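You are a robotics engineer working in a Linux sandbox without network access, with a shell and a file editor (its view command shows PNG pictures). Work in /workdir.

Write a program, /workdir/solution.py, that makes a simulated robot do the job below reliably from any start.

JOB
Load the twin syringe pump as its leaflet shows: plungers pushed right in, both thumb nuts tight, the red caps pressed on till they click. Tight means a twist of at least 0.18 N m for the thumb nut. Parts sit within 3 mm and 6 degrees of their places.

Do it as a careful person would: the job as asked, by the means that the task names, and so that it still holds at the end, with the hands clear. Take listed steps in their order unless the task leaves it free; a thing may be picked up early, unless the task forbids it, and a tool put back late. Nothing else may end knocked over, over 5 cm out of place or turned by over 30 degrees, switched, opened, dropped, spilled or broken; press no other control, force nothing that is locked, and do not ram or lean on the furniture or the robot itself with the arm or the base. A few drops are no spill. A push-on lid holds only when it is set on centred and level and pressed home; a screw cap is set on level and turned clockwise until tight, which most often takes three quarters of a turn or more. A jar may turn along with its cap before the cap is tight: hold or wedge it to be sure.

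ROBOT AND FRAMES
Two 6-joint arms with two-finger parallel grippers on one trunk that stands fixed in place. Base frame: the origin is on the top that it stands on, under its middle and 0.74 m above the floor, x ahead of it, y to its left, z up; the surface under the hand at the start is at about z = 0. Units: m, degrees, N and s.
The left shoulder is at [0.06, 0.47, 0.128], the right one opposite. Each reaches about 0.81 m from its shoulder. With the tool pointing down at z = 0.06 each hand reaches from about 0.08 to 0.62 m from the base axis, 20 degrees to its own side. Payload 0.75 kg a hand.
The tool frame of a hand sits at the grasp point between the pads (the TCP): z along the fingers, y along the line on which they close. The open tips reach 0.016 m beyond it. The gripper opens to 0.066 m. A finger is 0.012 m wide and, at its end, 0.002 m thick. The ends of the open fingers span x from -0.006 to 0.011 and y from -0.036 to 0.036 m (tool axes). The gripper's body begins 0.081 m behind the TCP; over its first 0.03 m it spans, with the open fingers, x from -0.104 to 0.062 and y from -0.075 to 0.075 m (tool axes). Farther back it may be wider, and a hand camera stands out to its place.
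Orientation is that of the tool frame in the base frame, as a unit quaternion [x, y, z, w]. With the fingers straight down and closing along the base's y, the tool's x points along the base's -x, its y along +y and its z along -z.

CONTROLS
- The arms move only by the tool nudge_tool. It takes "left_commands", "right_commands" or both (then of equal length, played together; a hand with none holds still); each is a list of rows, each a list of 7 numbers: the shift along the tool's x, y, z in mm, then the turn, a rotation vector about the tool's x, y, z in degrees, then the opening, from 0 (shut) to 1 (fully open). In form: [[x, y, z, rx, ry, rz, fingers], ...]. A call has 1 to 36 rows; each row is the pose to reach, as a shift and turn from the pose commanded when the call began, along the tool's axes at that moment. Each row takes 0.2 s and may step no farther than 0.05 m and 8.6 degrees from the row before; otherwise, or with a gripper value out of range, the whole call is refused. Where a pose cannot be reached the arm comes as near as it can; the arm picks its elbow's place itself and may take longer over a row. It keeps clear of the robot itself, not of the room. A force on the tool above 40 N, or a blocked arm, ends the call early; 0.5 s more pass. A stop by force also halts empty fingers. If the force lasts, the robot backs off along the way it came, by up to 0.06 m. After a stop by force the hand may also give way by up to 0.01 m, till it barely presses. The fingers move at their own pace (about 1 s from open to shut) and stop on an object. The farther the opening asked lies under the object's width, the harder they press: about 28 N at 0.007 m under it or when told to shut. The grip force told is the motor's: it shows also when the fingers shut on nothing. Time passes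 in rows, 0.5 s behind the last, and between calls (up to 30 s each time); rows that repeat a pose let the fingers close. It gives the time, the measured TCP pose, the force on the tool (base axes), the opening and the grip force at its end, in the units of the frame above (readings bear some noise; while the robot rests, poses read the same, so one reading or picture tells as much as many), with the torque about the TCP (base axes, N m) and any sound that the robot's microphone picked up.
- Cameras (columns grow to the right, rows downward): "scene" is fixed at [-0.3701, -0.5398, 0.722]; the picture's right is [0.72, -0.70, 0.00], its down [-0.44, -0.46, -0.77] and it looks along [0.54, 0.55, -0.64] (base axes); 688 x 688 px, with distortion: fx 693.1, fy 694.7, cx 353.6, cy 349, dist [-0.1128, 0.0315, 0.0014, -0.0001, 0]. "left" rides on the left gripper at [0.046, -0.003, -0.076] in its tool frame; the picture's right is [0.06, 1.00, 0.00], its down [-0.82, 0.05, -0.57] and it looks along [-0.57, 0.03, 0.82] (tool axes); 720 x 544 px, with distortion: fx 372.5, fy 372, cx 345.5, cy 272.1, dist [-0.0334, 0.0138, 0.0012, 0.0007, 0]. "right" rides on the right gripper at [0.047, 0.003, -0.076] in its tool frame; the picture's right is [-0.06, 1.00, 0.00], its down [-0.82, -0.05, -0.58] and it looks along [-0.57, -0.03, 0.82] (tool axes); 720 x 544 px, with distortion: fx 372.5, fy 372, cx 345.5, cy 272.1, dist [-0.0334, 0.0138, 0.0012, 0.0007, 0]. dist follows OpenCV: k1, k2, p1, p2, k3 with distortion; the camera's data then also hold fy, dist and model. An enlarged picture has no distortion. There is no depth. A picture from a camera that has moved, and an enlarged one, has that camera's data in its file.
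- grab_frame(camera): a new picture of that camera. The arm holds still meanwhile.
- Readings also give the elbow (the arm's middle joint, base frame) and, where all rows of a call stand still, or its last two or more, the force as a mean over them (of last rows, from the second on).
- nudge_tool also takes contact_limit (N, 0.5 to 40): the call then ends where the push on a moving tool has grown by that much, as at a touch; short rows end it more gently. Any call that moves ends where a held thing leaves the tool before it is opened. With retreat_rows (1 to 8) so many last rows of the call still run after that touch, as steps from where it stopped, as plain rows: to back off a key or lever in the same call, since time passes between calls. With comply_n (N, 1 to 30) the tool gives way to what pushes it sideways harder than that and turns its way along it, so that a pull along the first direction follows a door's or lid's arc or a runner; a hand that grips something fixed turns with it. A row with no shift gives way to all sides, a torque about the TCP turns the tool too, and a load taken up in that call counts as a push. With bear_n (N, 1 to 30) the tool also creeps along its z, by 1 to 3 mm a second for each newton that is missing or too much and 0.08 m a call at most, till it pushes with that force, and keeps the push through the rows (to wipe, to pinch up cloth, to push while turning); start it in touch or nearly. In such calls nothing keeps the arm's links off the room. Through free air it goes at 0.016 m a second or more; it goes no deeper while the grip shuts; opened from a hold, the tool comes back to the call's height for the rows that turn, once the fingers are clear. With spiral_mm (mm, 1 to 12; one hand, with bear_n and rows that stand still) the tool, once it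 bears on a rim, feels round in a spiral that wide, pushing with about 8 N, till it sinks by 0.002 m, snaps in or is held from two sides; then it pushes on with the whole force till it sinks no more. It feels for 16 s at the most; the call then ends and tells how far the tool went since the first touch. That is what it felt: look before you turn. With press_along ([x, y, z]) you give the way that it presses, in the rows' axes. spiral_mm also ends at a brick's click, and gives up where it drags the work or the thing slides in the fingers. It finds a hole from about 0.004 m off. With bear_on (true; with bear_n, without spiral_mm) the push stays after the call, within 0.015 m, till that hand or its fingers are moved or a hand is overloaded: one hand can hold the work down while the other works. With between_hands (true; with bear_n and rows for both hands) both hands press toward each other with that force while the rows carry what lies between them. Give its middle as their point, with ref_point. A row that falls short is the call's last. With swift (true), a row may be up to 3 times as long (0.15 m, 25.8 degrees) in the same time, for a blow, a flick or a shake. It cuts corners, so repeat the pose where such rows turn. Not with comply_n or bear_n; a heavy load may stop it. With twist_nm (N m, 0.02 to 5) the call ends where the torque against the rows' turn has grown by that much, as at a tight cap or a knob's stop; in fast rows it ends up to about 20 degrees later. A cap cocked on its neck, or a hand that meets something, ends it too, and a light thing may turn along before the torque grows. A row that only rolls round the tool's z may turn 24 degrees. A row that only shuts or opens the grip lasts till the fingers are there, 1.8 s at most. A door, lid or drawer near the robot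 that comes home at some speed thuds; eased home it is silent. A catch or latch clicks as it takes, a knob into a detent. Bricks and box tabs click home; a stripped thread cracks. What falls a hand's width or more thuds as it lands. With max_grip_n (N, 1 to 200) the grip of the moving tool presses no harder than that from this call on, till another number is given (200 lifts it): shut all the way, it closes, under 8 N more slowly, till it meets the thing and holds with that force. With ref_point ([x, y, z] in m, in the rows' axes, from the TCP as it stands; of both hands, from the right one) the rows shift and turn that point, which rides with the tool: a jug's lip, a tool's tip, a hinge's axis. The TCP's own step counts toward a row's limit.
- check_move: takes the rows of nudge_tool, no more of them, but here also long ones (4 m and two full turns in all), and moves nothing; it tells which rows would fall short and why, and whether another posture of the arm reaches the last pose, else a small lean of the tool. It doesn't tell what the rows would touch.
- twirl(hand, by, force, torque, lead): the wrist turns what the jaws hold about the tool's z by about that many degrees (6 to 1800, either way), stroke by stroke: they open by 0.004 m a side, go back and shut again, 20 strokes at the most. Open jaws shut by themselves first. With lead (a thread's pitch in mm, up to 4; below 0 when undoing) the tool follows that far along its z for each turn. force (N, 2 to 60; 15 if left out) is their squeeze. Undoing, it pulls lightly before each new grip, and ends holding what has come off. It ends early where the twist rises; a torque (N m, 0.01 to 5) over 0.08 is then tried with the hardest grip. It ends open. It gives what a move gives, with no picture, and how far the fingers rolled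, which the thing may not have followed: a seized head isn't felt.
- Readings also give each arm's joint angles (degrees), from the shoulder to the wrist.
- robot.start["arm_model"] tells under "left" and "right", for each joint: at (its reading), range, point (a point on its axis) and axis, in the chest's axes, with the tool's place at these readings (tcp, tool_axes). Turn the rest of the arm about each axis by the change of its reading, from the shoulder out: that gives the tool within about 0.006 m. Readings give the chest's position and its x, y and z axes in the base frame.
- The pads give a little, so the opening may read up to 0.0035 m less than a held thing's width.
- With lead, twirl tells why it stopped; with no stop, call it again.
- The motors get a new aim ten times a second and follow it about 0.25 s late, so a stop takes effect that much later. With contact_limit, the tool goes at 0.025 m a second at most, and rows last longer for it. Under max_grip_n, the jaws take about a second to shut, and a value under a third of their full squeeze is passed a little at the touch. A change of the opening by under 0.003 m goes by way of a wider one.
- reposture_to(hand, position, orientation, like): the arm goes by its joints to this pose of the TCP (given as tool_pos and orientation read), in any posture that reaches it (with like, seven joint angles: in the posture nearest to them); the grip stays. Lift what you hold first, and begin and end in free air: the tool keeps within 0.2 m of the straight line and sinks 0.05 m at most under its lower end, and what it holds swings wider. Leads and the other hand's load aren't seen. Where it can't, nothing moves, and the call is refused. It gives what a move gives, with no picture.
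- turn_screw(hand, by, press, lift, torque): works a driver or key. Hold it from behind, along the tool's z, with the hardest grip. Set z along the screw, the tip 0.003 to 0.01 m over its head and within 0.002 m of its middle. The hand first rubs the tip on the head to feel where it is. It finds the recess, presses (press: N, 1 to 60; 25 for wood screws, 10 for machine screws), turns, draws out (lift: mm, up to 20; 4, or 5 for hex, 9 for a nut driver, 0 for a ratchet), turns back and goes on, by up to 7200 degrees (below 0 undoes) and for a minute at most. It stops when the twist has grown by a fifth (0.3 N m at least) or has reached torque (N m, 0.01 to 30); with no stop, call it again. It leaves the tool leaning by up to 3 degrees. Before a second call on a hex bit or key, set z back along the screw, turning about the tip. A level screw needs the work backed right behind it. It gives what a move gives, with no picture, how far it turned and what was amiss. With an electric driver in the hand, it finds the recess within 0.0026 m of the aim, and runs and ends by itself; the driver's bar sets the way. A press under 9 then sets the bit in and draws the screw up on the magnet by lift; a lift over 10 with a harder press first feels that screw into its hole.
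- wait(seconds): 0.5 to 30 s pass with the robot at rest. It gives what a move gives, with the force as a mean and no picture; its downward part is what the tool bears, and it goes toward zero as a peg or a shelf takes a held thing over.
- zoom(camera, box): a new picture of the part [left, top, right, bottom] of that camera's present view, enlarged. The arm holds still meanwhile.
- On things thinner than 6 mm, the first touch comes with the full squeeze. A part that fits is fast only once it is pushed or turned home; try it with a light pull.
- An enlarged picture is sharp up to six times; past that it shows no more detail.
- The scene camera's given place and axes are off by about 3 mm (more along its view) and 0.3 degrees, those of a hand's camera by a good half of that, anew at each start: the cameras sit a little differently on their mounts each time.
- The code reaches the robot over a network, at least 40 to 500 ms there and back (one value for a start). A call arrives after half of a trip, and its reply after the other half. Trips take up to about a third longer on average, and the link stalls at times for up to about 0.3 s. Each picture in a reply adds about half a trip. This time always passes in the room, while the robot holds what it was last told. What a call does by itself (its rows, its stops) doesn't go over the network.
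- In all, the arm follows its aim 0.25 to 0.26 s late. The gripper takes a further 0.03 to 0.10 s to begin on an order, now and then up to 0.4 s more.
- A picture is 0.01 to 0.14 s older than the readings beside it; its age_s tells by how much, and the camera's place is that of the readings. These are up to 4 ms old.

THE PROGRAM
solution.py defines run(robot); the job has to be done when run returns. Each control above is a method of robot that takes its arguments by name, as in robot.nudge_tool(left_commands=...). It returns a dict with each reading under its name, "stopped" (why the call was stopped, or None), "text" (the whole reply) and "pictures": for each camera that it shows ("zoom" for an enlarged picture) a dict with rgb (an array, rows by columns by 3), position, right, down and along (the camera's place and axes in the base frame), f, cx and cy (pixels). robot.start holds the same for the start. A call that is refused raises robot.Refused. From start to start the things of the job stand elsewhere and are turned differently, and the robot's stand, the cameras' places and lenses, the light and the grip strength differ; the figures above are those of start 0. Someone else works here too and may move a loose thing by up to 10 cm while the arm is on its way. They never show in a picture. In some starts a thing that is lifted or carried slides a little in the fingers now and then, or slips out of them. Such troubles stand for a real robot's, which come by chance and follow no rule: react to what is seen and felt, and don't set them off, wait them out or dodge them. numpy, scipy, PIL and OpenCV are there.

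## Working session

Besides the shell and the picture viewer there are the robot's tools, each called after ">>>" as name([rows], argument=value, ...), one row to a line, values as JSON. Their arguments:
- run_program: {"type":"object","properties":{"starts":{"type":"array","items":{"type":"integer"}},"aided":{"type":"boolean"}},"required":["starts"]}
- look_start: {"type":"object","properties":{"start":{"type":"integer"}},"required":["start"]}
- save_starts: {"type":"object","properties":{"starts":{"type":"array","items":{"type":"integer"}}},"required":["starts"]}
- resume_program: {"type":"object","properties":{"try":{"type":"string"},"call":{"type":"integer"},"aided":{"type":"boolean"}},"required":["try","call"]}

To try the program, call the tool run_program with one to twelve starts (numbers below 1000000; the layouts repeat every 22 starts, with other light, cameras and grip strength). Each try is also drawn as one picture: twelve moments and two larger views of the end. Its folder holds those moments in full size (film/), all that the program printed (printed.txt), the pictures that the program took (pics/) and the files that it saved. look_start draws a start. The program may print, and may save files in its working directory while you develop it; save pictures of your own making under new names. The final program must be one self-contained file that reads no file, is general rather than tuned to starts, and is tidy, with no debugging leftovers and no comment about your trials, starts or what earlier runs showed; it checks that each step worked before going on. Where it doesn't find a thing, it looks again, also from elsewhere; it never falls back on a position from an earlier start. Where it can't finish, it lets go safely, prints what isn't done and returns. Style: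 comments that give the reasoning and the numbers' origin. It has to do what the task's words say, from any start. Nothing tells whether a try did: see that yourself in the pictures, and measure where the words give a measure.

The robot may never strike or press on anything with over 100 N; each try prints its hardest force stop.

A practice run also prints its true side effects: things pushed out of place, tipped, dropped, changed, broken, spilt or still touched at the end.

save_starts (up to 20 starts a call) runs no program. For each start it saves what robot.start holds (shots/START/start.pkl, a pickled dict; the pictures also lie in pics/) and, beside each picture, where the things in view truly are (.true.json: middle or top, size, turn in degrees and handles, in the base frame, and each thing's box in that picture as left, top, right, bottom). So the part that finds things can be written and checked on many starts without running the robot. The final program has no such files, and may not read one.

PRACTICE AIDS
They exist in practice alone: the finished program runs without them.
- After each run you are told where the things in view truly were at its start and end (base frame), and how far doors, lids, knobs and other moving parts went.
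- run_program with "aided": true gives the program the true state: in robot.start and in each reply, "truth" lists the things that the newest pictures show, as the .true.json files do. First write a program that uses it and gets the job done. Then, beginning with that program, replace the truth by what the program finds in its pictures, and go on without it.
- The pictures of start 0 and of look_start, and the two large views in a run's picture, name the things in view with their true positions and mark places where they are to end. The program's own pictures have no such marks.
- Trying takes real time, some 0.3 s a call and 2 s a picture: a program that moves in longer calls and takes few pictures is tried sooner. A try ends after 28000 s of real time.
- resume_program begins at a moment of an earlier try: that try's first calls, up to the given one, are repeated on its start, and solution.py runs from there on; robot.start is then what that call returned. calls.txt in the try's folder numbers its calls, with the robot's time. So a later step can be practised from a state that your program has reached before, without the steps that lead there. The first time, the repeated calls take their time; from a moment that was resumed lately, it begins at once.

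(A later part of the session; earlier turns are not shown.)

```bash
cd /workdir && cat src/60_task.py
```

```text
# ----------------------------------------------------------------------------------------------
# Handling: taking a part up, bringing it to a pose, letting it go.
# ----------------------------------------------------------------------------------------------

class Hands:
    def __init__(self, robot):
        self.robot, self.world = robot, World(robot)

    def go(self, arm, pose):
        arm.travel(route(self.world, arm, pose))

    def park(self, arm):
        pose = tool_pose([0.33, arm.shoulder[1], 0.33], 0)
        if apart(arm.pose(), pose)[0] > 0.04:
            self.go(arm, pose)

    def take_turn(self, arm):
        for other in self.world.arms:
            if other is not arm:
                self.park(other)

    def scan(self, eye, things, points=None, hints=()):
        """One picture, searched for those of these things that are lost; true if none is left."""
        world = self.world
        picture = world.picture(eye, points, closest=6)
        world.match(picture, eye, world.landmarks)
        finder = Finder(world, picture, eye)
        return all([thing.found or finder.find(thing, hints) for thing in things])

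    def hover(self, point, distance):
        """Brings a free hand's camera over a point; gives that camera, if any can get there."""
        view = lookout(self.world, point, distance)
        if view:
            self.take_turn(view[0])
            view[0].grip(FULL_OPENING)
            self.go(*view)
            return view[0].eye

    def search(self, things, near=None, hints=()):
        """Looks for lost things: where one was last, with the scene camera, then all over the table."""
        world = self.world

        def from_above(x, y, distance):
            eye = self.hover([x, y, 0.01], distance)
            return eye and self.scan(eye, things, hints=hints)
        if near is not None and from_above(*near[:2], 0.27):
            return
        for arm in world.arms:
            self.park(arm)
        for y0, y1 in ((-500, 50), (-100, 450)) if world.known() else ((-500, 450),):
            if self.scan(world.scene, things, box('mat', -50, 480, y0, y1, 0, 60).corners, hints):
                return
        # Till the leaflet is known, the hands stay higher than its top.
        distance = 0.33 if world.known(LEAFLET) else 0.42
        for y, x in itertools.product((-0.36, -0.18, 0, 0.18, 0.36), (0.28, 0.08)):
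            if from_above(x, y, distance):
                return
        raise Trouble('not found: ' + ', '.join(thing.name for thing in things if not thing.found))

    def orient(self, eye, cap):
        """A cap's outline is the same either way round, but its groove lies 2 mm off its middle,
        toward the open end. True if the groove shows."""
        picture = self.world.picture(eye, apply(cap.pose(), CAP.corners), closest=4)
        if not self.world.match(picture, eye, [cap]):
            return False
        pose = inv(eye.pose()) @ cap.pose()
        facing = 6.5 * MM * unit(inv(pose)[:3, 3] * [1, 0, 1])
        offsets = np.arange(-3.5, 3.5, 0.1) * MM
        rings = [rot(Y, a) @ facing + CAP.middle + np.outer(offsets, Y) for a in range(-40, 41, 10)]
        u = np.clip(picture.project(apply(pose, rings)) + 0.5, 0, picture.size - 1).astype(int)
        red = picture.rgb[u[..., 1], u[..., 0], 0].mean(0)
        say('groove', offsets[red.argmin()] * 1e3, red.min() / np.median(red))
        if offsets[red.argmin()] > 0:
            cap.put(cap.pose() @ CAP.flip(Z), spread(2, 3))
        return red.min() < 0.9 * np.median(red)

    def locate(self, parts):
        """Finds parts and confirms each in a further, closer picture: two views also fix its height."""
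        world, doubtful, near = self.world, list(parts), None
        world.decoys, fresh = [], set()
        for _ in range(len(parts) + 6):
            lost = [part for part in doubtful if not part.found]
            if lost:
                self.search(lost, near)
                fresh.update(lost)
            part = doubtful[0]
            near = part.middle()
            eye = self.hover(near, 0.2)
            if eye is None:
                raise Trouble(f'the {part.name} lies out of reach')
            picture = world.picture(eye)
            world.match(picture, eye, world.landmarks)
            for other in list(doubtful):
                seen = apply(inv(eye.pose()), other.middle())
                if np.linalg.norm(seen) < 0.3 and picture.shows(picture.project(seen), 40):
                    other.loosen(lying(other.pose(), 1.5, 2, 1))
                    if world.match(picture, eye, [other]) and (other.shape is not CAP or self.orient(eye, other)):
                        doubtful.remove(other)
            if not doubtful:
                return
            if part in doubtful:
                part.lose()
                if not Finder(world, picture, eye).find(part) and part in fresh:
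                    world.decoys.append(near)
                fresh.add(part)
        raise Trouble(f'the {doubtful[0].name} does not show clearly')

    def relocate(self, part, *hints):
        """Finds a part afresh. Moved along its length, it would still half fit where it was."""
        if part.found:
            near, hints = part.middle(), (part.pose(), *hints)
            part.lose()
            self.search([part], near, hints)
        self.locate([part])

    def survey(self):
        world = self.world
        for arm in world.arms:
            arm.grip(FULL_OPENING)
            arm.travel(sweep(arm, [arm.angles, raised(arm, arm.angles, max(0.33 - arm.pose()[2, 3], 0.01))]))
        for arm in world.arms:
            self.park(arm)
            world.calibrate(arm)
        self.search(world.things[:3])
        world.mat_end = world.pump.middle()[1] - 0.62  # the pump stands that far from it
        self.locate(world.things[3:])

    def see(self, arm, thing, *landmarks):
        """Looks at a thing with a hand's camera; true if it and the first landmark are where expected."""
        points = None if landmarks else apply(thing.pose(), thing.shape.corners)
        # A pinch lets a part slide between the pads and pivot on them: mostly a little, at times far.
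        for slide in (1, 6) if thing is arm.load else (0,):
            own = adjoint(inv(thing.local))
            thing.loosen(own @ spread([1, 0.1, 1], [0.2, 2, 0.2]) @ own.T * slide ** 2)
            seen = self.world.look(arm.eye, [thing, *landmarks], points, closest=1.3)
            if thing in seen:
                break
        return all(one in seen for one in (thing, *landmarks[:1]))

    def check(self, arm, thing, *landmarks):
        expected = thing.pose()
        if not self.see(arm, thing, *landmarks):
            names = ' and the '.join(one.name for one in (thing, *landmarks[:1]))
            raise Trouble(f'the picture does not show the {names} as expected')
        if apart(expected, thing.pose())[1] > 120:
            raise Trouble(f'the {thing.name} is the other way round than it seemed')

    def reach(self, part, hold):
        """Brings the open fingers round a part, looking at it three times on the way down."""
        arm, arm.width = hold.arm, part.shape.widths[hold.grip]

        def tool(height):
            return shift(height * Z) @ part.pose() @ hold.twin @ part.shape.grips[hold.grip]
        self.take_turn(arm)
        arm.grip(hold.opening)
        self.go(arm, tool(0.055))
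        for height, within in ((0.055, 8 * MM), (0.022, (hold.opening - arm.width) / 8), (0, 1 * MM)):
            arm.settle(tool(height), within)
            self.check(arm, part)
        for _ in range(2):
            arm.settle(tool(0), 1 * MM)
            if apart(arm.pose(), tool(0))[0] < 3.5 * MM:
                return
        raise Trouble(f'the fingers do not get round the {part.name}')

    def pick(self, part, hold):
        arm = hold.arm
        self.reach(part, hold)
        arm.grip(0)
        arm.load, arm.source = part, part.pose()
        # As the pads shut they may turn it and it may pivot on them, but it hardly rolls between them.
        own = adjoint(frame((inv(part.pose() @ hold.twin) @ arm.pose())[:3, :3]))
        part.put(part.pose() @ hold.twin, own @ spread(1.5, [0.8, 2, 2]) @ own.T, arm)
        if not arm.holding():
            raise Trouble(f'the fingers have not closed on the {part.name}')

    def lift(self, arm):
        arm.travel(arm.line(shift(0.05 * Z) @ arm.pose(), 8 * MM))
        self.check(arm, arm.load)
        say('held', arm.load.local[:3, 3] * 1e3, arm.opening, arm.reply[arm.name + '_finger_force'])

    def let_go(self, arm):
        part, arm.load = arm.load, None
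        part.put(part.pose(), spread(1.5, 2))
        arm.grip(arm.width + LOOSE)

    def withdraw(self, arm):
        arm.travel(arm.line(shift(0.045 * Z) @ arm.pose(), 8 * MM))

    def lay_down(self, arm, wanted):
        """Lowers the held part till something bears it, at the wanted pose or on a free spot near it."""
        part = arm.load
        for _ in range(3):
            tool, held = set_aside(self.world, arm, wanted), part.local
            self.go(arm, shift(0.045 * Z) @ tool)
            self.check(arm, part)
            if apart(held, part.local)[1] < 4:  # else it has pivoted on the way
                break
        tool = tool @ held @ inv(part.local)
        for height in (0.028, 0.012):
            arm.travel(arm.line(shift(height * Z) @ tool))
        arm.push(shift(-0.008 * Z) @ tool, -Z, 6, apply(part.local, part.shape.middle))
        self.let_go(arm)
        if abs(arm.pose()[2, 1]) > 0.3:  # one finger is under the part: it has to slide out
            arm.travel(arm.line(arm.pose() @ shift(-0.02 * Z)))
        self.withdraw(arm)

    def fetch(self, part, seat, approach):
        """Gets a part into a hand that can bring it to its seat, by way of the table if need be."""
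        for _ in range(6):
            hold, spot = plan(self.world, part, seat, approach, movable=True)
            if hold is None:
                raise Trouble(f'no hand can take the {part.name} as it lies')
            self.pick(part, hold)
            self.lift(hold.arm)
            if spot is None:
                return hold.arm
            self.lay_down(hold.arm, spot)
            if not self.see(hold.arm, part):
                self.relocate(part)
        raise Trouble(f'the {part.name} does not come to lie as a hand needs it')

    def free(self, arm):
        """Empties a hand after some trouble, and takes it up and away."""
        if arm.load and arm.holding():
            self.lay_down(arm, arm.source)
        elif arm.load:
            self.let_go(arm)
        elif arm.fingers == 0:
            arm.grip(arm.opening + LOOSE)
        if arm.pose()[2, 3] < 0.15:
            self.withdraw(arm)

    def recover(self):
        """Clears the hands after some trouble, and makes sure of the pump and the board."""
        world = self.world
        for arm in world.arms:
            self.free(arm)
        for arm in world.arms:
            self.park(arm)
        picture = world.picture(world.scene, box('mat', -50, 480, -500, 450, 0, 60).corners)
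        seen = world.match(picture, world.scene, world.landmarks)
        for landmark in world.landmarks:
            if landmark not in seen:
                near = landmark.middle() if landmark.found else None
                landmark.lose()
                self.search([landmark], near)
```

```bash
cd /workdir && cat src/70_job.py; cat dev/tail.py dev/x1.py dev/x3.py dev/x7.py
```

```text
# ----------------------------------------------------------------------------------------------
# The job, in the leaflet's order.
# ----------------------------------------------------------------------------------------------

class Seat:
    """A part's place on the pump, in mm in the pump's frame, and how the part gets there.

    It goes in along `way`, led by its point `nose`. At `gap` short of the place it is still 3 to
    4 mm clear of everything. It has to be aimed to within `fit`, may be pushed with `force` (N),
    and is home when it is seen less than `slack` short: caught on anything, it would be more.
    """

    def __init__(self, shape, place, way, gap, fit, slack, force=10, nose=(0, 0, 0)):
        self.shape, self.pose, self.way, self.force = shape, shift(np.array(place) * MM), way, force
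        self.gap, self.fit, self.slack, self.nose = gap * MM, fit * MM, slack * MM, np.array(nose) * MM


# A nut drops over its stud's pilot to a height of 100 mm, and is tight 6 mm further down.
NUT_TRAVEL = 5.8 * MM
# N m: the 0.18 that is asked, a fifth more for the wrist's gears, and three times a mean reading's
# scatter. A weak grip slips before that; then two strokes that reach the first two terms will do.
TIGHT_TWIST, SLIP_TWIST = 0.27, 0.22
SEATS = ([Seat(BARREL, (x, -5.5, 75), -Z, 12, 1, 2.5) for x in (-34, 34)]
         + [Seat(BAR, (0, 12, 85.2), -Z, 24, 1.3, 3), Seat(NUT, (0, 12, 100), -Z, 9, 0.9, 2)]
         + [Seat(PLUNGER, (x, -49.5, 75.3), Y, 89, 0.9, 1.5, 5, (0, 125, 0)) for x in (-34, 34)]
         + [Seat(YOKE, (0, -66.2, 59.2), -Z, 50, 1.2, 3), Seat(NUT, (0, -66.2, 100), -Z, 9, 0.9, 2)]
         + [Seat(CAP, (x, 86, 75), -Y, 11, 1, 2, 7) for x in (-34, 34)])


class Job(Hands):
    def __init__(self, robot):
        super().__init__(robot)
        self.done, self.troubled, self.troubles = [], None, collections.Counter()

    def goal(self, seat, short=0.0):
        return self.world.pump.pose() @ shift(-seat.way * short) @ seat.pose

    def approach(self, seat):
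        """Shifts from a seat at which the hand has to be free: on its way in, and up from there."""
        way = self.world.pump.pose()[:3, :3] @ seat.way
        return [-way * short for short in (0, seat.gap / 2, seat.gap + 0.03)] + [0.03 * Z]

    def offset(self, part, seat):
        """How far a part's middle is short of its place, and how far to the side of it."""
        offset = apply(inv(self.goal(seat)), part.middle()) - part.shape.middle
        return -offset @ seat.way, np.linalg.norm(np.cross(offset, seat.way))

    def engaged(self, part, seat):
        """Whether a part is on its way into a seat, so that it can only go in or out along it."""
        short, aside = self.offset(part, seat)
        return -0.01 < short < seat.gap - 3 * MM and aside < 5 * MM

    def stance(self, arm, seat, twins):
        """The twin of the held part with which the hand is best placed at the seat."""
        part = arm.load
        tools = self.goal(seat) @ twins @ inv(part.local)
        cost = stances(arm, Room(self.world, part), tools, arm.width + 0.002, self.approach(seat))
        if not np.isfinite(cost.min()):
            raise Trouble(f'the {part.name} sits in the hand so that it cannot go to its place')
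        return twins[cost.argmin()]

    def aim(self, arm, seat, twin, landmarks):
        """Brings the held part to the mouth of its seat, by looks and moves."""
        part, nose = arm.load, apply(inv(twin), seat.nose)
        way = self.goal(seat)[:3, :3] @ seat.way
        # A run-up in one direction takes the play out of the joints.
        for extra, within in [(20, 5 * MM), (9, 3 * MM)] + [(0, 0.85 * seat.fit)] * 5:
            def goal():
                return self.goal(seat, seat.gap + extra * MM) @ twin @ inv(part.local)
            arm.settle(goal(), within, apply(part.local, nose), way)
            # The fingers hide much of the pump: one poor picture of it is no reason to give up.
            if not self.see(arm, part, *landmarks) and extra < 20:
                self.check(arm, part, *landmarks)
            self.stance(arm, seat, twin[None])
            miss = arm.miss(goal(), apply(part.local, nose), way)
            say('align', miss / MM, step_between(goal(), arm.pose())[3:] * 57.3)
            if not extra and np.linalg.norm(miss) < seat.fit and apart(goal(), arm.pose())[1] < 1.5:
                return

    def drive(self, arm, seat, twin, landmarks):
        """Pushes the held part on into its seat, while that gains ground. True if it is home."""
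        part, way = arm.load, self.goal(seat)[:3, :3] @ seat.way
        short = self.offset(part, seat)[0]
        # The first stretch goes straight on as it was aimed; after that the seat guides the part.
        past = 4 * MM if seat.way[1] else 1 * MM  # what goes in downward needs no pressing
        goal = shift(way * min(short + past, 0.06)) @ arm.pose()
        while True:
            before, arm.sounds = short, []
            left = arm.push(goal, way, seat.force, apply(part.local @ inv(twin), seat.nose))
            if arm.sounds[-1:] == ['snap']:
                return True
            self.check(arm, part, *landmarks)
            short, aside = self.offset(part, seat)
            say('  == pushed left %.1f short %.1f aside %.1f' % (left / MM, short / MM, aside / MM))
            if short < seat.slack and aside < 4 * MM and seat.shape is not CAP:
                return True
            if before - short < 2 * MM:
                return False
            goal = self.goal(seat, -4 * MM) @ twin @ inv(part.local)

    def insert(self, arm, seat):
        """Brings the held part into its seat; where it catches, it is drawn back and aimed anew."""
        part, way = arm.load, self.goal(seat)[:3, :3] @ seat.way
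        # Plungers and caps go onto a barrel, which has some play in its saddles.
        landmarks = [self.world.pump] + [barrel for barrel in self.world.known(BARREL)
                                         if seat.way[1] and self.offset(barrel, seat)[1] < 0.01]
        twin = self.stance(arm, seat, part.shape.twins)
        if not self.engaged(part, seat):
            self.go(arm, self.goal(seat, seat.gap + 0.035) @ twin @ inv(part.local))
        for _ in range(4):
            home = False
            try:
                if not self.engaged(part, seat):
                    self.aim(arm, seat, twin, landmarks)
                home = self.drive(arm, seat, twin, landmarks)
                if home:
                    return
            finally:
                if not home and arm.holding():
                    back = seat.gap + 0.03 - self.offset(part, seat)[0]
                    arm.travel(arm.line(shift(-way * back) @ arm.pose(), 5 * MM))
        raise Trouble(f'the {part.name} does not go into its place')

    def stroke(self, arm, stride, friction):
        """Turns a gripped nut till the wrist's range ends, the nut is tight or the pads slip round it.
        Gives the highest twist that three readings in a row bear out."""
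        twists, borne_out, step, anchor = [0, 0], 0, 5, arm.pose()
        while arm.angles[5] < 150 and borne_out < TIGHT_TWIST:
            twists.append(arm.roll(min(step, 156 - arm.angles[5])) - friction)
            borne_out, level = max(borne_out, np.mean(twists[-3:])), max(twists[-2:])
            if level < 0.1:
                step, anchor = stride, arm.pose()
            else:
                step = np.clip((TIGHT_TWIST - level) / 0.012, 2, 15)
            if apart(anchor, arm.pose())[0] > 2 * MM or arm.opening < arm.width - 4 * MM:  # slipping pads walk off
                break
        say(friction, np.round(twists, 2).tolist())
        return borne_out

    def tighten(self, arm, nut, seat):
        """Screws a nut down its stud in strokes of the wrist, taking a new grip for each."""
        running, reached = [], [0, 0]
        for _ in range(14):
            arm.roll(-158 - arm.angles[5])
            running += [arm.roll(3) for _ in range(1 if running else 3)]
            nut.loosen(spread([0.1, 0.1, 1], 0.1))
            self.check(arm, nut, self.world.pump)
            height, tool = self.offset(nut, seat)[0], arm.pose()
            say('stroke', height * 1e3, self.offset(nut, seat)[1] * 1e3)
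            upright = frame(turn_onto(tool[:3, 2], -Z) @ tool[:3, :3], self.goal(seat, height + 0.02)[:3, 3])
            if np.linalg.norm(arm.miss(upright, 0.012 * Z, Z)) > 6 * MM:
                raise Trouble('the fingers have slid off the thumb nut')
            arm.settle(upright, 1 * MM, 0.012 * Z, Z)
            arm.grip(0)
            # At the end the twist can rise by 0.3 N m in 18 degrees, so the last two turns go in short steps.
            stride = 156 if height > 2.3 * MM - NUT_TRAVEL and max(reached) < 0.1 else 15
            reached = sorted([*reached, self.stroke(arm, stride, np.mean(running))])
            arm.grip(arm.width + LOOSE)
            if reached[-1] >= TIGHT_TWIST or reached[-2] >= SLIP_TWIST:
                return
        raise Trouble('the thumb nut does not get tight')

    def install(self, part, seat):
        pump, goal, approach = self.world.pump, self.goal(seat), self.approach(seat)
        if self.engaged(part, seat):
            hold, _ = plan(self.world, part, goal, approach, movable=False)
            if hold is None:
                raise Trouble(f'no hand can get at the {part.name} in its place')
            arm = hold.arm
            # A nut may be on its thread already: it must not be pulled at.
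            (self.reach if seat.shape is NUT else self.pick)(part, hold)
        else:
            arm = self.fetch(part, goal, approach)
        if arm.load:
            self.insert(arm, seat)
            self.let_go(arm)
        part.put(part.pose(), spread(1.5, 2), pump)
        if seat.shape is NUT:
            self.tighten(arm, part, seat)
        self.withdraw(arm)
        self.check(arm, part, pump)
        short, aside = self.offset(part, seat)
        say('  == released', part.name, short * 1e3, aside * 1e3, arm.sounds)
        short += NUT_TRAVEL * (seat.shape is NUT)
        if seat.shape is CAP and arm.sounds[-1:] != ['snap']:
            raise Trouble('the cap has popped off its catch again')
        if short > seat.slack + 0.5 * MM or aside > 3.5 * MM:
            raise Trouble(f'the {part.name} is {np.hypot(short, aside) / MM:.0f} mm off its place')

    def choose(self, seat):
        """The part for a seat: one that is in it already, else the least troubled, else the nearest."""
        def rank(part):
            if not part.found:
                return True, self.troubles[part], 1
            return (not self.engaged(part, seat), self.troubles[part],
                    np.linalg.norm(part.middle() - self.goal(seat)[:3, 3]))
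        return min((part for part in self.world.things if part.shape is seat.shape and part not in self.done), key=rank)

    def review(self, part):
        """Looks at things anew after trouble with a part. Till the bar is on, the barrels lie loose."""
        loose = self.done[:] if len(self.done) < 3 else []
        self.recover()
        self.relocate(part, self.goal(SEATS[len(self.done)]))  # it may have dropped into its seat
        if loose:
            self.locate(loose)
        for barrel, seat in zip(loose, SEATS):
            if np.abs(self.offset(barrel, seat)).max() > 4 * MM:
                self.done = self.done[:SEATS.index(seat)]
            else:
                barrel.put(barrel.pose(), spread(1.5, 2), self.world.pump)

    def step(self):
        """Fills the next seat. After trouble it looks at things anew, and may go on with a like part."""
        part = self.troubled
        try:
            if part:
                self.review(part)
            seat = SEATS[len(self.done)]
            part = self.choose(seat)
            if not part.found:
                self.locate([part])
            self.install(part, seat)
            self.done.append(part)
            self.troubled = None
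        except Trouble as trouble:
            say('TROUBLE', trouble)
            self.troubles[part] += 1
            if self.troubles[part] > 7:
                raise
            print(f'trying again: {trouble}')
            self.troubled = part

    def work(self):
        self.survey()
        while len(self.done) < len(SEATS):
            self.step()

    def finish(self):
        for arm in self.world.arms:
            try:
                self.free(arm)
                self.park(arm)
            except Trouble as trouble:
                print(f'the {arm.name} hand is not clear: {trouble}')


def run(robot):
    job = Job(robot)
    try:
        job.work()
    except Trouble as trouble:
        print(f'giving up: {trouble}')
    job.finish()
    for seat in SEATS[len(job.done):]:
        print(f'not done: {seat.shape.name}')

# ======================================================================= DEV TAIL
import sys, os, time, pickle
sys.path.insert(0, '/workdir/dev')
np.set_printoptions(precision=1, suppress=True, linewidth=170)
DEV = dict(calls=0, pic=0, t0=time.time(), fit=None, quiet=False)
def say(*a):
    with open('log.txt', 'a') as o: print('[%d]' % DEV['calls'], *a, file=o)
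class Spy:
    def __init__(s, robot): s._r = robot; s.start = robot.start; s.Refused = robot.Refused
    def __getattr__(s, n):
        f = getattr(s._r, n)
        def g(**k):
            r = f(**k); DEV['calls'] += 1; DEV['last'] = r
            with open('replies.txt', 'a') as o: o.write('--- %d %s %s\n%s\n' % (DEV['calls'], n, {a: b for a, b in k.items() if 'commands' not in a}, r['text']))
            if r.get('stopped'): say('STOPPED', n, r['stopped'])
            for l in r['text'].split('\n'):
                if 'sound' in l or 'heard' in l: say('SOUND', l)
            return r
        return g
def draw(fit, gap=3):
    pic = fit.picture; im = pic.rgb.copy(); im[pic.hidden > 0] = im[pic.hidden > 0] // 4 * 3 + np.uint8([20, 0, 20])
    try:
        e = Edges(pic, fit.placed(), list(range(len(fit.things))), gap); u, _ = fit.linearise(e)
        for p, s in zip(u, e.signed): cv2.circle(im, tuple(np.round(p).astype(int)), 0, (255, 0, 255) if s else (0, 255, 255), 1)
    except Exception as x: pass
    return im
U6 = np.r_[1e3, 1e3, 1e3, 57.3, 57.3, 57.3]
_fit, _match, _picture = World.fit, World.match, World.picture
def fit_(s, *a, **k):
    r = _fit(s, *a, **k); DEV['fit'] = r[0]; DEV['fits'].append((r[0], [t.name for t in a[2]])); return r
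def picture_(s, eye, *a, **k):
    p = _picture(s, eye, *a, **k); os.makedirs('v', exist_ok=True)
    DEV['shot'] = DEV['last']['pictures']['zoom']
    return p
def match_(s, picture, eye, things, *a, **k):
    DEV['fits'] = []; t = time.time(); b = {x: inv(eye.pose()) @ x.pose() for x in s.known()}; e0 = eye.pose()
    seen = _match(s, picture, eye, things, *a, **k)
    txt = ' | '.join(' '.join('%s %.2f/%d' % (n[:5], f.support[i], f.count[i]) for i, n in enumerate(names)) for f, names in DEV['fits'])
    say('look', eye.name, txt, 'cam', step_between(e0, eye.pose()) * U6, '%.1fs' % (time.time() - t))
    if DEV['fits']: cv2.imwrite('v/%04d.jpg' % DEV['calls'], draw(DEV['fit'])[..., ::-1], [cv2.IMWRITE_JPEG_QUALITY, 92])
    with open('v/%04d.pkl' % DEV['calls'], 'wb') as o:
        sh = {k: v for k, v in DEV['shot'].items() if k != 'rgb'}
        pickle.dump(dict(shot=sh, jpg=cv2.imencode('.jpg', picture.rgb[..., ::-1], [cv2.IMWRITE_JPEG_QUALITY, 97, cv2.IMWRITE_JPEG_SAMPLING_FACTOR, cv2.IMWRITE_JPEG_SAMPLING_FACTOR_444])[1], eye=eye.name, cam=eye.pose(), mount=eye.local,
            opening=eye.parent.opening if eye.parent else None, angles=eye.parent.angles if eye.parent else None,
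            things=[(x.name, inv(eye.pose()) @ x.pose(), b.get(x), x in seen, x.parent.name if x.parent else None) for x in s.known()]), o)
    return seen
DEV['fits'] = []
World.fit, World.match, World.picture = fit_, match_, picture_
SHAPES = {k: v for k, v in globals().items() if isinstance(v, Shape)}
CLASSES = {k: v for k, v in globals().items() if isinstance(v, type) and v.__module__ == Shape.__module__}
def save(job, tag):
    class P(pickle.Pickler):
        def persistent_id(s, o):
            if isinstance(o, Spy): return 'robot'
            if isinstance(o, Shape): return [k for k, v in SHAPES.items() if v is o][0]
            if isinstance(o, type) and CLASSES.get(o.__name__) is o: return 'class ' + o.__name__
    os.makedirs('ck', exist_ok=True)
    w = job.world
    for a in w.arms: a.reply = {k: v for k, v in a.reply.items() if k != 'pictures'}
    with open('ck/%d.pkl' % DEV['calls'], 'wb') as o: P(o).dump((job, {k: v for k, v in w.robot.start.items()} if not os.path.exists('ck/start') else None))
    if not os.path.exists('ck/start'): open('ck/start', 'w').write(str(DEV['calls']))
    say('CHECKPOINT', tag)
def load(path, robot):
    class U(pickle.Unpickler):
        def persistent_load(s, k): return robot if k == 'robot' else CLASSES[k[6:]] if k.startswith('class ') else SHAPES[k]
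    d = os.path.dirname(path)
    robot.start = U(open(d + '/' + open(d + '/start').read() + '.pkl', 'rb')).load()[1]
    DEV['calls'] = int(os.path.basename(path)[:-4])
    job = U(open(path, 'rb')).load()[0]
    for o, d in [(job, dict(troubled=None, troubles=collections.Counter())), (job.world, dict(decoys=[], mat_end=job.world.pump.middle()[1] - .62))] + [(a, dict(width=None, source=None)) for a in job.world.arms]:
        for k, v in d.items():
            if not hasattr(o, k): setattr(o, k, v)
    return job
def truth_init(w, tr):
    def put(shape, T, d): [t for t in w.things if t.shape is shape and not t.found][0].put(T, d)
    bs = [np.array(t['centre']) for t in tr if t['name'] == 'syringe barrel']
    for t in tr:
        c = np.array(t['centre']); n = t['name']
        if n == 'syringe pump': put(PUMP, shift(c * [1, 1, 0] + [0, 0, .007]), spread([1, 1, .1], [.05, .05, .3]))
        if n == 'syringe barrel': put(BARREL, shift(c - [0, .0495, 0]), spread([1, 1, 1], [1, .1, 1]))
        if n == 'plunger': put(PLUNGER, shift(c - [0, .0625, 0]), spread([1, 1, 1], [1, .1, 1]))
        if n == 'tip cap': put(CAP, shift(c - [0, .011, 0]), spread([1, 1, 1], [1, .1, 1]))
        if n == 'thumb nut': put(NUT, shift(c - [0, 0, .007]), spread(1, [1 + t['tilt'], 1 + t['tilt'], .1]))
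        if n == 'clamp bar': put(BAR, frame(rot(Z, t['yaw'] + 90), c - [0, 0, .0045]), spread(1, 1 + t['tilt']))
        if n == 'pusher yoke': put(YOKE, frame(rot(Z, t['yaw'] + 90), c) @ shift([0, -.007, -.0175]), spread(1, 1 + t['tilt']))
    put(BOARD, shift(np.mean(bs, 0) * [1, 1, 0] + [.055, -.091, 0]), spread([2, 2, .1], [.05, .05, 1.5]))

_send=Arm.send
def send_(s,aims,**k):
    aims=list(aims); b=(s.aim,s.angles); r=_send(s,aims,**k)
    w=np.r_[s.reply[s.name+'_force'],s.reply[s.name+'_ft_torque']]
    with open('joints.pkl','ab') as o: pickle.dump(dict(call=DEV['calls'],arm=s.name,aim0=b[0],q0=b[1],aims=np.array(aims),q=s.angles,tau=-np.degrees(s.jacobian(np.zeros(3)).T@w),load=s.load and s.load.name,stop=r,tag=DEV.get('tag')),o)
    return r
Arm.send=send_
def status(job,thing,tag=''):
    T=inv(job.world.pump.pose())@thing.pose(); say('  ==',tag,thing.name,T[:3,3]*1e3,'y',T[:3,1]*57.3,'z',T[:3,2]*57.3)
def S(*p): return shift(np.array(p)*MM)
def begin(robot):
    job=Job(Spy(robot)); job.survey(); return job
def snap(job,eye,points,closest):
    job.world.match(job.world.picture(eye,points,closest),eye,[])
_run=run; _step=Job.step
CAP_TROUBLES=5
def step_(s):
    if sum(s.troubles.values())>=CAP_TROUBLES: raise Trouble('dev cap')
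    save(s,'seat %d %s'%(len(s.done),SEATS[len(s.done)].shape.name)); _step(s)
Job.step=step_
def run(robot):
    try: _run(Spy(robot))
    except Exception:
        import traceback; say('CRASH',traceback.format_exc()); raise
    say('END')
# drop lab: the job without tightening, with one or two drops at each seat
import random
_run=run; _step=Job.step; _go=Hands.go
NUT_TRAVEL=0
Job.tighten=lambda *a:None
def go_(s,arm,pose):
    k=len(s.done)
    if arm.load and k in DEV['plan'] and random.random()<.7 and not DEV.get('recovering'):
        DEV['plan'].remove(k); path=route(s.world,arm,pose); cut=random.randrange(1,len(path)+1)
        arm.travel(path[:cut]); say('DROP',arm.load.name,'row',cut,'of',len(path),'at',arm.load.middle()*1e3)
        arm.grip(arm.width+.008); arm.grip(0)
        DEV['tries'][k]=0; s.troubles.clear()
        raise Trouble('test drop')
    _go(s,arm,pose)
Hands.go=go_
_recover=Hands.recover
def recover_(s):
    DEV['recovering']=True
    try: _recover(s)
    finally: DEV['recovering']=False
Hands.recover=recover_
def truth(tag,name):
    r=DEV['robot'].grab_frame(camera='scene'); key={'barrel':'barrel','cap':'tip cap','yoke':'yoke'}.get(name,name)
    say('TRUTH',tag,[(np.round(np.array(t['centre'])*1e3).tolist(),t.get('yaw'),t.get('tilt')) for t in r.get('truth',[]) if key in t['name']])
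_relocate=Hands.relocate
def relocate_(s,part,*h):
    truth('before',part.name); _relocate(s,part,*h); T=part.pose(); say('RELOCATED',part.name,part.middle()*1e3,'up in its axes',T[2,:3]*100)
Hands.relocate=relocate_
def step_(s):
    k=len(s.done); DEV['tries'][k]+=1
    if DEV['calls']>1500: DEV['plan']=[]; raise Trouble('dev cap')
    if DEV['tries'][k]>3 or (k in (4,8) and 0 in DEV['skipped']) or (k in (5,9) and 1 in DEV['skipped']):
        say('SKIP seat',k); DEV['skipped'].append(k)
        part=s.troubled or s.choose(SEATS[k]); s.recover(); s.done.append(part); s.troubled=None; return
    save(s,'seat %d %s'%(k,SEATS[k].shape.name)); _step(s)
Job.step=step_
_review=Job.review
def review_(s,part):
    if set(DEV['skipped'])&{0,1}: s.recover(); s.relocate(part,s.goal(SEATS[len(s.done)]))
    else: _review(s,part)
Job.review=review_
def run(robot):
    random.seed(str(robot.start['left_tool_pos'])+SEED)
    DEV['plan']=[0,1,2,2,3,3,4,5,6,6,7,7,8,9]; DEV['tries']=collections.Counter(); DEV['skipped']=[]; DEV['robot']=Spy(robot)
    try: _run(DEV['robot'])
    except Exception:
        import traceback; say('CRASH',traceback.format_exc()); raise
    say('END')
SEED='b'
```

```bash
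cd /workdir && cat dev/finds.py; cat dev/off.py; cat /tmp/t7.py; cat /tmp/t3.py; cat dev/r.py; ls runs | tail -30
```

```text
import re,glob,sys,numpy as np,collections
for d in sorted(glob.glob('/workdir/runs/%s*'%sys.argv[1])):
    truth=None; G=collections.OrderedDict(); eye={}
    for l in open(d+'/log.txt'):
        n=int(re.match(r'\[(\d+)\]',l).group(1)) if l[0]=='[' else 0
        if 'TRUTH' in l: truth=eval(l.split('before')[1])
        m=re.match(r'\[\d+\] look (\w+)',l)
        if m: eye[n]=m.group(1)
        m=re.search(r'guess (.*) colour (\S+) support (\S+)/(\d+) \[(.*?)\] \S+ up \[(.*?)\]',l)
        if m and truth is not None:
            c,s,k=float(m[2]),float(m[3]),int(m[4]); p=np.array(m[5].split(),float)
            if s>.55 and k>8: G.setdefault((n,m[1]),[]).append((k*(1.7*s-.7)*(1+2*c),c,s,k,min([np.linalg.norm(p-t[0]) for t in truth]+[999]),m[6]))
    for (n,name),g in G.items():
        b=max(g); print(d[-7:],n,eye.get(n),name,'colour %.2f (best %.2f) support %.2f/%d off %.0f'%(b[1],max(x[1] for x in g),*b[2:5]),b[5],'   FALSE' if b[4]>25 else '')
import glob,os
os.environ['OMP_NUM_THREADS']='1'
for f in sorted(glob.glob('/workdir/src/[0-9]*.py'))+['/workdir/dev/tail.py','/workdir/dev/x1.py']: exec(compile(open(f).read(),f,'exec'))
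say=print
class NoRobot: start=None; Refused=Exception
def ck(run,n): return load(glob.glob(f'/workdir/runs/{run}*/ck/{n}.pkl')[0],Spy(NoRobot()))
def replay(job,run,n):
    d=pickle.load(open(glob.glob(f'/workdir/runs/{run}*/v/{n:04d}.pkl')[0],'rb')); w=job.world
    p=Picture(dict(d['shot'],rgb=cv2.imdecode(d['jpg'],1)[...,::-1]))
    if d['eye']=='scene': return p,w.scene
    arm=w.left if d['eye']=='left' else w.right
    arm.read=p.given@inv(arm.mount); arm.opening=d['opening']; arm.note_picture(p); p.hide(finger_solids(arm.opening),inv(arm.eye.local),int(p.f/70))
    return p,arm.eye
def omatch(w,p,eye,things):
    DEV['fits']=[]; seen=_match(w,p,eye,things)
    print('look',eye.name,' | '.join(' '.join('%s %.2f/%d' % (n[:5], f.support[i], f.count[i]) for i, n in enumerate(names)) for f, names in DEV['fits'])); return seen
def where(t): print('   ->',t.name,t.found and (t.middle()*1e3,'z',t.pose()[:3,2]*57.3,'y',t.pose()[:3,1]*57.3))
exec(open('/workdir/dev/off.py').read())
from sheet import sheet
np.set_printoptions(precision=1, suppress=True)
print([(s.name,len(s.wedges)) for s in (BARREL,PLUNGER,CAP,BAR,YOKE,NUT)])
ims=[]
for n in (554,559,562,565,572):
    job=ck('037_start9',547); w=job.world
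    for s in (w.things,):
        for t in s: t.shape and None
    y=[t for t in w.things if t.shape is YOKE][0]; y.lose()
    for a in w.arms: a.load=None
    p,eye=replay(job,'037_start9',n); omatch(w,p,eye,w.landmarks)
    t0=time.time(); Finder(w,p,eye).find(y); print('%.1fs'%(time.time()-t0)); where(y)
    if y.found: omatch(w,p,eye,[y]); where(y); print('tilt',np.degrees(np.arccos(y.pose()[2,2])))
    ims.append(draw(w.fit(p,eye,w.known())[0]))
sheet(ims,3,'/tmp/a.png',.7)
exec(open('/workdir/dev/lib.py').read()); from sv import *
V=len(sys.argv)>3
say=(lambda *a:print(*a)) if V else (lambda *a:None)
P=pickle.load(open('/workdir/dev/poses.pkl','rb')); ims=[]
for S in eval(sys.argv[1]):
    r=Replay(S); w=World(r)
    for k in eval(sys.argv[2]):
        p,eye=shot(w,k); t=time.time()
        w.match(p,eye,[]); F=Finder(w,p,eye); txt=''
        for th in w.things:
            if th.found or (k==2 and th.shape not in FIXTURES): continue
            if F.find(th):
                c=[(np.linalg.norm(apply(T,th.shape.middle)-th.middle())*1e3,min(apart(T@tw,th.pose())[1] for tw in getattr(th.shape,'twins',[np.eye(4)]))) for n,T in P[S] if n==th.name] or [(0,0)]
                txt+=' %s %.0f/%.0f'%((th.name[:5],)+min(c))
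            else: txt+=' %s MISSING'%th.name[:5]
        print(S,k,txt,'%.0fs'%(time.time()-t))
        ims.append(draw(w.fit(p,eye,w.known())[0]))
        if V: ims.append((np.array([PAINTS[n] for n in TELLING]+[(0,0,0)])[F.labels]*255).astype(np.uint8))
sheet(ims,4 if len(ims)>4 else 2,'/tmp/a.png',.6 if len(ims)>4 else .9)
import sys,glob,re
for d in sorted(glob.glob('/workdir/runs/%s*'%sys.argv[1])):
    L=open(d+'/log.txt').read().split('\n'); out=[]
    for l in L:
        if 'CHECKPOINT' in l: out.append('\n  '+re.sub('CHECKPOINT seat ','',l))
        elif '== released' in l: w=l.split(); k=[i for i,x in enumerate(w) if re.match(r'-?\d+\.\d',x)]; out.append('ok(%.1f,%.1f)'%(float(w[k[0]]),float(w[k[1]])))
        elif '== pushed' in l: w=l.split(); out.append('p%s/%s'%(w[-3],w[-1]))
        elif ' held ' in l: out.append('H')
        elif 'stroke' in l: out.append('s')
        elif 'SOUND' in l: out.append('<%s>'%l.split('heard:')[-1].strip())
        elif ' DROP ' in l or 'SKIP' in l or 'TRUTH' in l or 'RELOCATED' in l or 'TROUBLE' in l or 'STOPPED' in l or 'CRASH' in l or 'END' in l: out.append(l[:150])
    print(d.split('/')[-1],' '.join(out))
    p=open(d+'/printed.txt').read().strip()

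030_start0
031_start0
032_start0
033_start1
033_start2
034_start3
034_start4
034_start5
034_start6
035_start1
035_start5
035_start6
035_start7
036_start0
036_start1
036_start3
036_start6
037_start2
037_start4
037_start8
037_start9
038_start8
039_start25
039_start28
039_start30
039_start31
040_start22
040_start23
040_start29
040_start32
```

```bash
cd /workdir && python dev/finds.py 040 | cut -c1-200 | head -120
```

```text
start22 57 left barrel colour 0.38 (best 0.38) support 0.83/86 off 7  0.1 -0.  57.3 
start22 249 left thumb nut colour 0.79 (best 0.84) support 0.85/19 off 4  0.   0.  57.3 
start22 390 right plunger colour 0.00 (best 0.00) support 0.58/24 off 30  0.2  0.  57.3    FALSE
start22 528 right yoke colour 0.81 (best 0.81) support 0.97/75 off 17  0.   0.  57.3 
start22 638 left thumb nut colour 0.23 (best 0.28) support 0.58/23 off 192  0.  52.9 21.9    FALSE
start22 650 right thumb nut colour 0.27 (best 0.27) support 0.56/23 off 400  0.  57.3  0.     FALSE
start22 663 right thumb nut colour 0.85 (best 0.85) support 0.78/17 off 379 -1.5 55.  15.9    FALSE
start22 676 right thumb nut colour 0.86 (best 0.86) support 0.81/18 off 379 -1.5 54.2 18.4    FALSE
start22 738 left cap colour 0.92 (best 0.92) support 0.93/21 off 3  0.   0.  57.3 
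start23 52 left barrel colour 0.47 (best 0.47) support 0.87/49 off 10  0.  52.9 21.9 
start23 114 right barrel colour 0.67 (best 0.67) support 0.83/86 off 6  0.  52.9 21.9 
start23 192 right clamp bar colour 0.40 (best 0.48) support 0.84/75 off 18  0.  57.3  0.  
start23 224 right clamp bar colour 0.98 (best 0.99) support 0.95/70 off 8  0.   0.  57.3 
start23 237 right clamp bar colour 0.99 (best 0.99) support 0.95/70 off 7  1.4  1.2 57.3 
start23 250 right clamp bar colour 0.98 (best 0.98) support 0.97/70 off 7  0.   0.  57.3 
start23 284 right thumb nut colour 0.91 (best 0.92) support 0.90/28 off 5  0.   0.  57.3 
start23 308 left thumb nut colour 0.88 (best 0.91) support 0.88/23 off 4  0.   0.  57.3 
start23 367 right plunger colour 0.41 (best 0.41) support 0.84/56 off 5  0.  -1.8 57.3 
start23 454 right plunger colour 0.55 (best 0.55) support 0.87/73 off 8  0.  -1.8 57.3 
start23 510 right plunger colour 0.56 (best 0.56) support 0.84/79 off 10  0.  -1.8 57.3 
start23 654 right yoke colour 0.89 (best 0.89) support 0.93/76 off 3  0.   0.  57.3 
start23 674 right yoke colour 0.88 (best 0.99) support 0.75/161 off 7   0.    0.  -57.3 
start23 698 right yoke colour 0.59 (best 0.61) support 0.64/169 off 12  0.   0.  57.3 
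start23 711 right yoke colour 0.65 (best 0.65) support 0.59/152 off 7   3.2 -11.1  56.1 
start23 714 right yoke colour 0.62 (best 0.62) support 0.60/170 off 6  0.  57.3  0.  
start23 756 left yoke colour 0.81 (best 0.81) support 0.87/88 off 4 -57.3   0.    0.  
start23 859 right thumb nut colour 0.79 (best 0.91) support 0.90/31 off 6   0.    0.  -57.3 
start23 888 right thumb nut colour 0.77 (best 0.85) support 0.94/24 off 6  0.   0.  57.3 
start23 917 scene thumb nut colour 0.74 (best 0.81) support 0.95/14 off 4 -22.8  22.8  47.3 
start23 1011 right cap colour 0.63 (best 0.82) support 0.89/30 off 6   0.  -21.9 -52.9 
start23 1102 right cap colour 0.77 (best 0.77) support 0.92/21 off 4  0.   0.  57.3 
start29 55 right barrel colour 0.37 (best 0.42) support 0.76/56 off 6  0.  21.9 52.9 
start29 137 right barrel colour 0.45 (best 0.45) support 0.90/65 off 8 -0.2  8.5 56.7 
start29 173 right barrel colour 0.51 (best 0.51) support 0.85/56 off 16  0.  -3.8 57.2 
start29 250 right clamp bar colour 0.99 (best 0.99) support 0.95/70 off 5  0.   0.  57.3 
start29 346 right thumb nut colour 0.67 (best 0.67) support 0.71/27 off 7  0.   0.  57.3 
start29 377 right thumb nut colour 0.58 (best 0.58) support 0.83/23 off 4  0.   0.  57.3 
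start29 514 left plunger colour 0.46 (best 0.46) support 0.84/50 off 2  0.  -1.8 57.3 
start29 632 scene yoke colour 0.90 (best 0.99) support 0.84/53 off 7   0.  -57.3   0.  
start29 664 left yoke colour 0.88 (best 0.90) support 0.83/95 off 4  0.  57.3  0.  
start29 731 left yoke colour 0.80 (best 0.85) support 0.82/133 off 5   0.  -57.3   0.  
start29 801 left yoke colour 0.72 (best 0.75) support 0.75/128 off 4 57.3  0.   0.  
start29 867 right thumb nut colour 0.73 (best 0.75) support 0.79/28 off 7  0.   0.  57.3 
start29 937 right cap colour 0.51 (best 0.51) support 0.96/21 off 4  0.  57.3  0.  
start29 941 right cap colour 0.48 (best 0.51) support 0.95/26 off 5  0.  57.3  0.  
start29 945 right cap colour 0.51 (best 0.51) support 0.95/26 off 5  0.  57.3  0.  
start29 949 right cap colour 0.52 (best 0.52) support 0.95/26 off 4  0.  57.3  0.  
start29 953 right cap colour 0.51 (best 0.51) support 0.95/26 off 5  0.  57.3  0.  
start29 957 right cap colour 0.50 (best 0.50) support 0.95/27 off 4  0.  57.3  0.  
start29 961 right cap colour 0.50 (best 0.50) support 0.94/26 off 4  0.  57.3  0.  
start29 965 right cap colour 0.50 (best 0.50) support 0.95/27 off 5  0.  57.3  0.  
start29 972 right cap colour 0.53 (best 0.53) support 0.95/21 off 5  0.  57.3  0.  
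start29 976 right cap colour 0.51 (best 0.51) support 0.95/28 off 5  0.  57.3  0.  
start29 980 right cap colour 0.46 (best 0.49) support 0.96/27 off 5  0.  57.3  0.  
start29 984 right cap colour 0.46 (best 0.49) support 0.95/27 off 4  0.  57.3  0.  
start29 988 right cap colour 0.49 (best 0.49) support 0.95/27 off 5  0.  57.3  0.  
start29 992 right cap colour 0.49 (best 0.49) support 0.95/27 off 4  0.  57.3  0.  
start29 996 right cap colour 0.51 (best 0.51) support 0.95/27 off 5  0.  57.3  0.  
start29 1000 right cap colour 0.51 (best 0.51) support 0.95/26 off 4  0.  57.3  0.  
start29 1007 right cap colour 0.52 (best 0.53) support 0.95/22 off 6  0.  57.3  0.  
start29 1011 right cap colour 0.50 (best 0.50) support 0.95/27 off 6  0.  57.3  0.  
start29 1015 right cap colour 0.49 (best 0.51) support 0.95/28 off 6  0.  57.3  0.  
start29 1019 right cap colour 0.51 (best 0.51) support 0.95/27 off 5  0.  57.3  0.  
start29 1023 right cap colour 0.49 (best 0.50) support 0.96/27 off 6  0.  57.3  0.  
start29 1027 right cap colour 0.49 (best 0.51) support 0.96/27 off 6  0.  57.3  0.  
start29 1031 right cap colour 0.49 (best 0.51) support 0.95/28 off 6  0.  57.3  0.  
start29 1035 right cap colour 0.49 (best 0.49) support 0.95/26 off 5  0.  57.3  0.  
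start29 1060 right cap colour 0.53 (best 0.53) support 0.96/20 off 2  0.   0.  57.3 
start32 90 left barrel colour 0.37 (best 0.37) support 0.87/84 off 10 -0.  -0.1 57.3 
start32 138 right clamp bar colour 0.56 (best 0.56) support 0.96/73 off 12  0.   0.  57.3 
start32 201 left clamp bar colour 0.48 (best 0.48) support 0.96/71 off 15  0.   0.  57.3 
start32 263 right thumb nut colour 0.89 (best 0.91) support 0.84/24 off 9  0.   0.  57.3 
start32 305 right thumb nut colour 0.96 (best 0.96) support 0.90/21 off 10  0.   0.  57.3 
start32 499 right yoke colour 0.92 (best 0.92) support 0.96/144 off 10  0.   0.  57.3 
start32 572 right thumb nut colour 0.91 (best 0.91) support 0.83/26 off 9  0.   0.  57.3 
start32 620 right thumb nut colour 0.76 (best 0.76) support 0.79/27 off 13  0.   0.  57.3 
start32 661 right thumb nut colour 0.76 (best 0.76) support 0.90/25 off 9  0.   0.  57.3 
start32 728 right cap colour 0.69 (best 0.93) support 0.88/28 off 9   0.  -21.9 -52.9 
start32 822 right cap colour 0.70 (best 0.94) support 0.87/27 off 10   0.  -21.9 -52.9 
start32 855 left cap colour 0.47 (best 0.64) support 0.85/22 off 95  0.  21.9 52.9    FALSE
start32 872 left cap colour 0.63 (best 0.65) support 0.94/20 off 97  0.   0.  57.3    FALSE
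```

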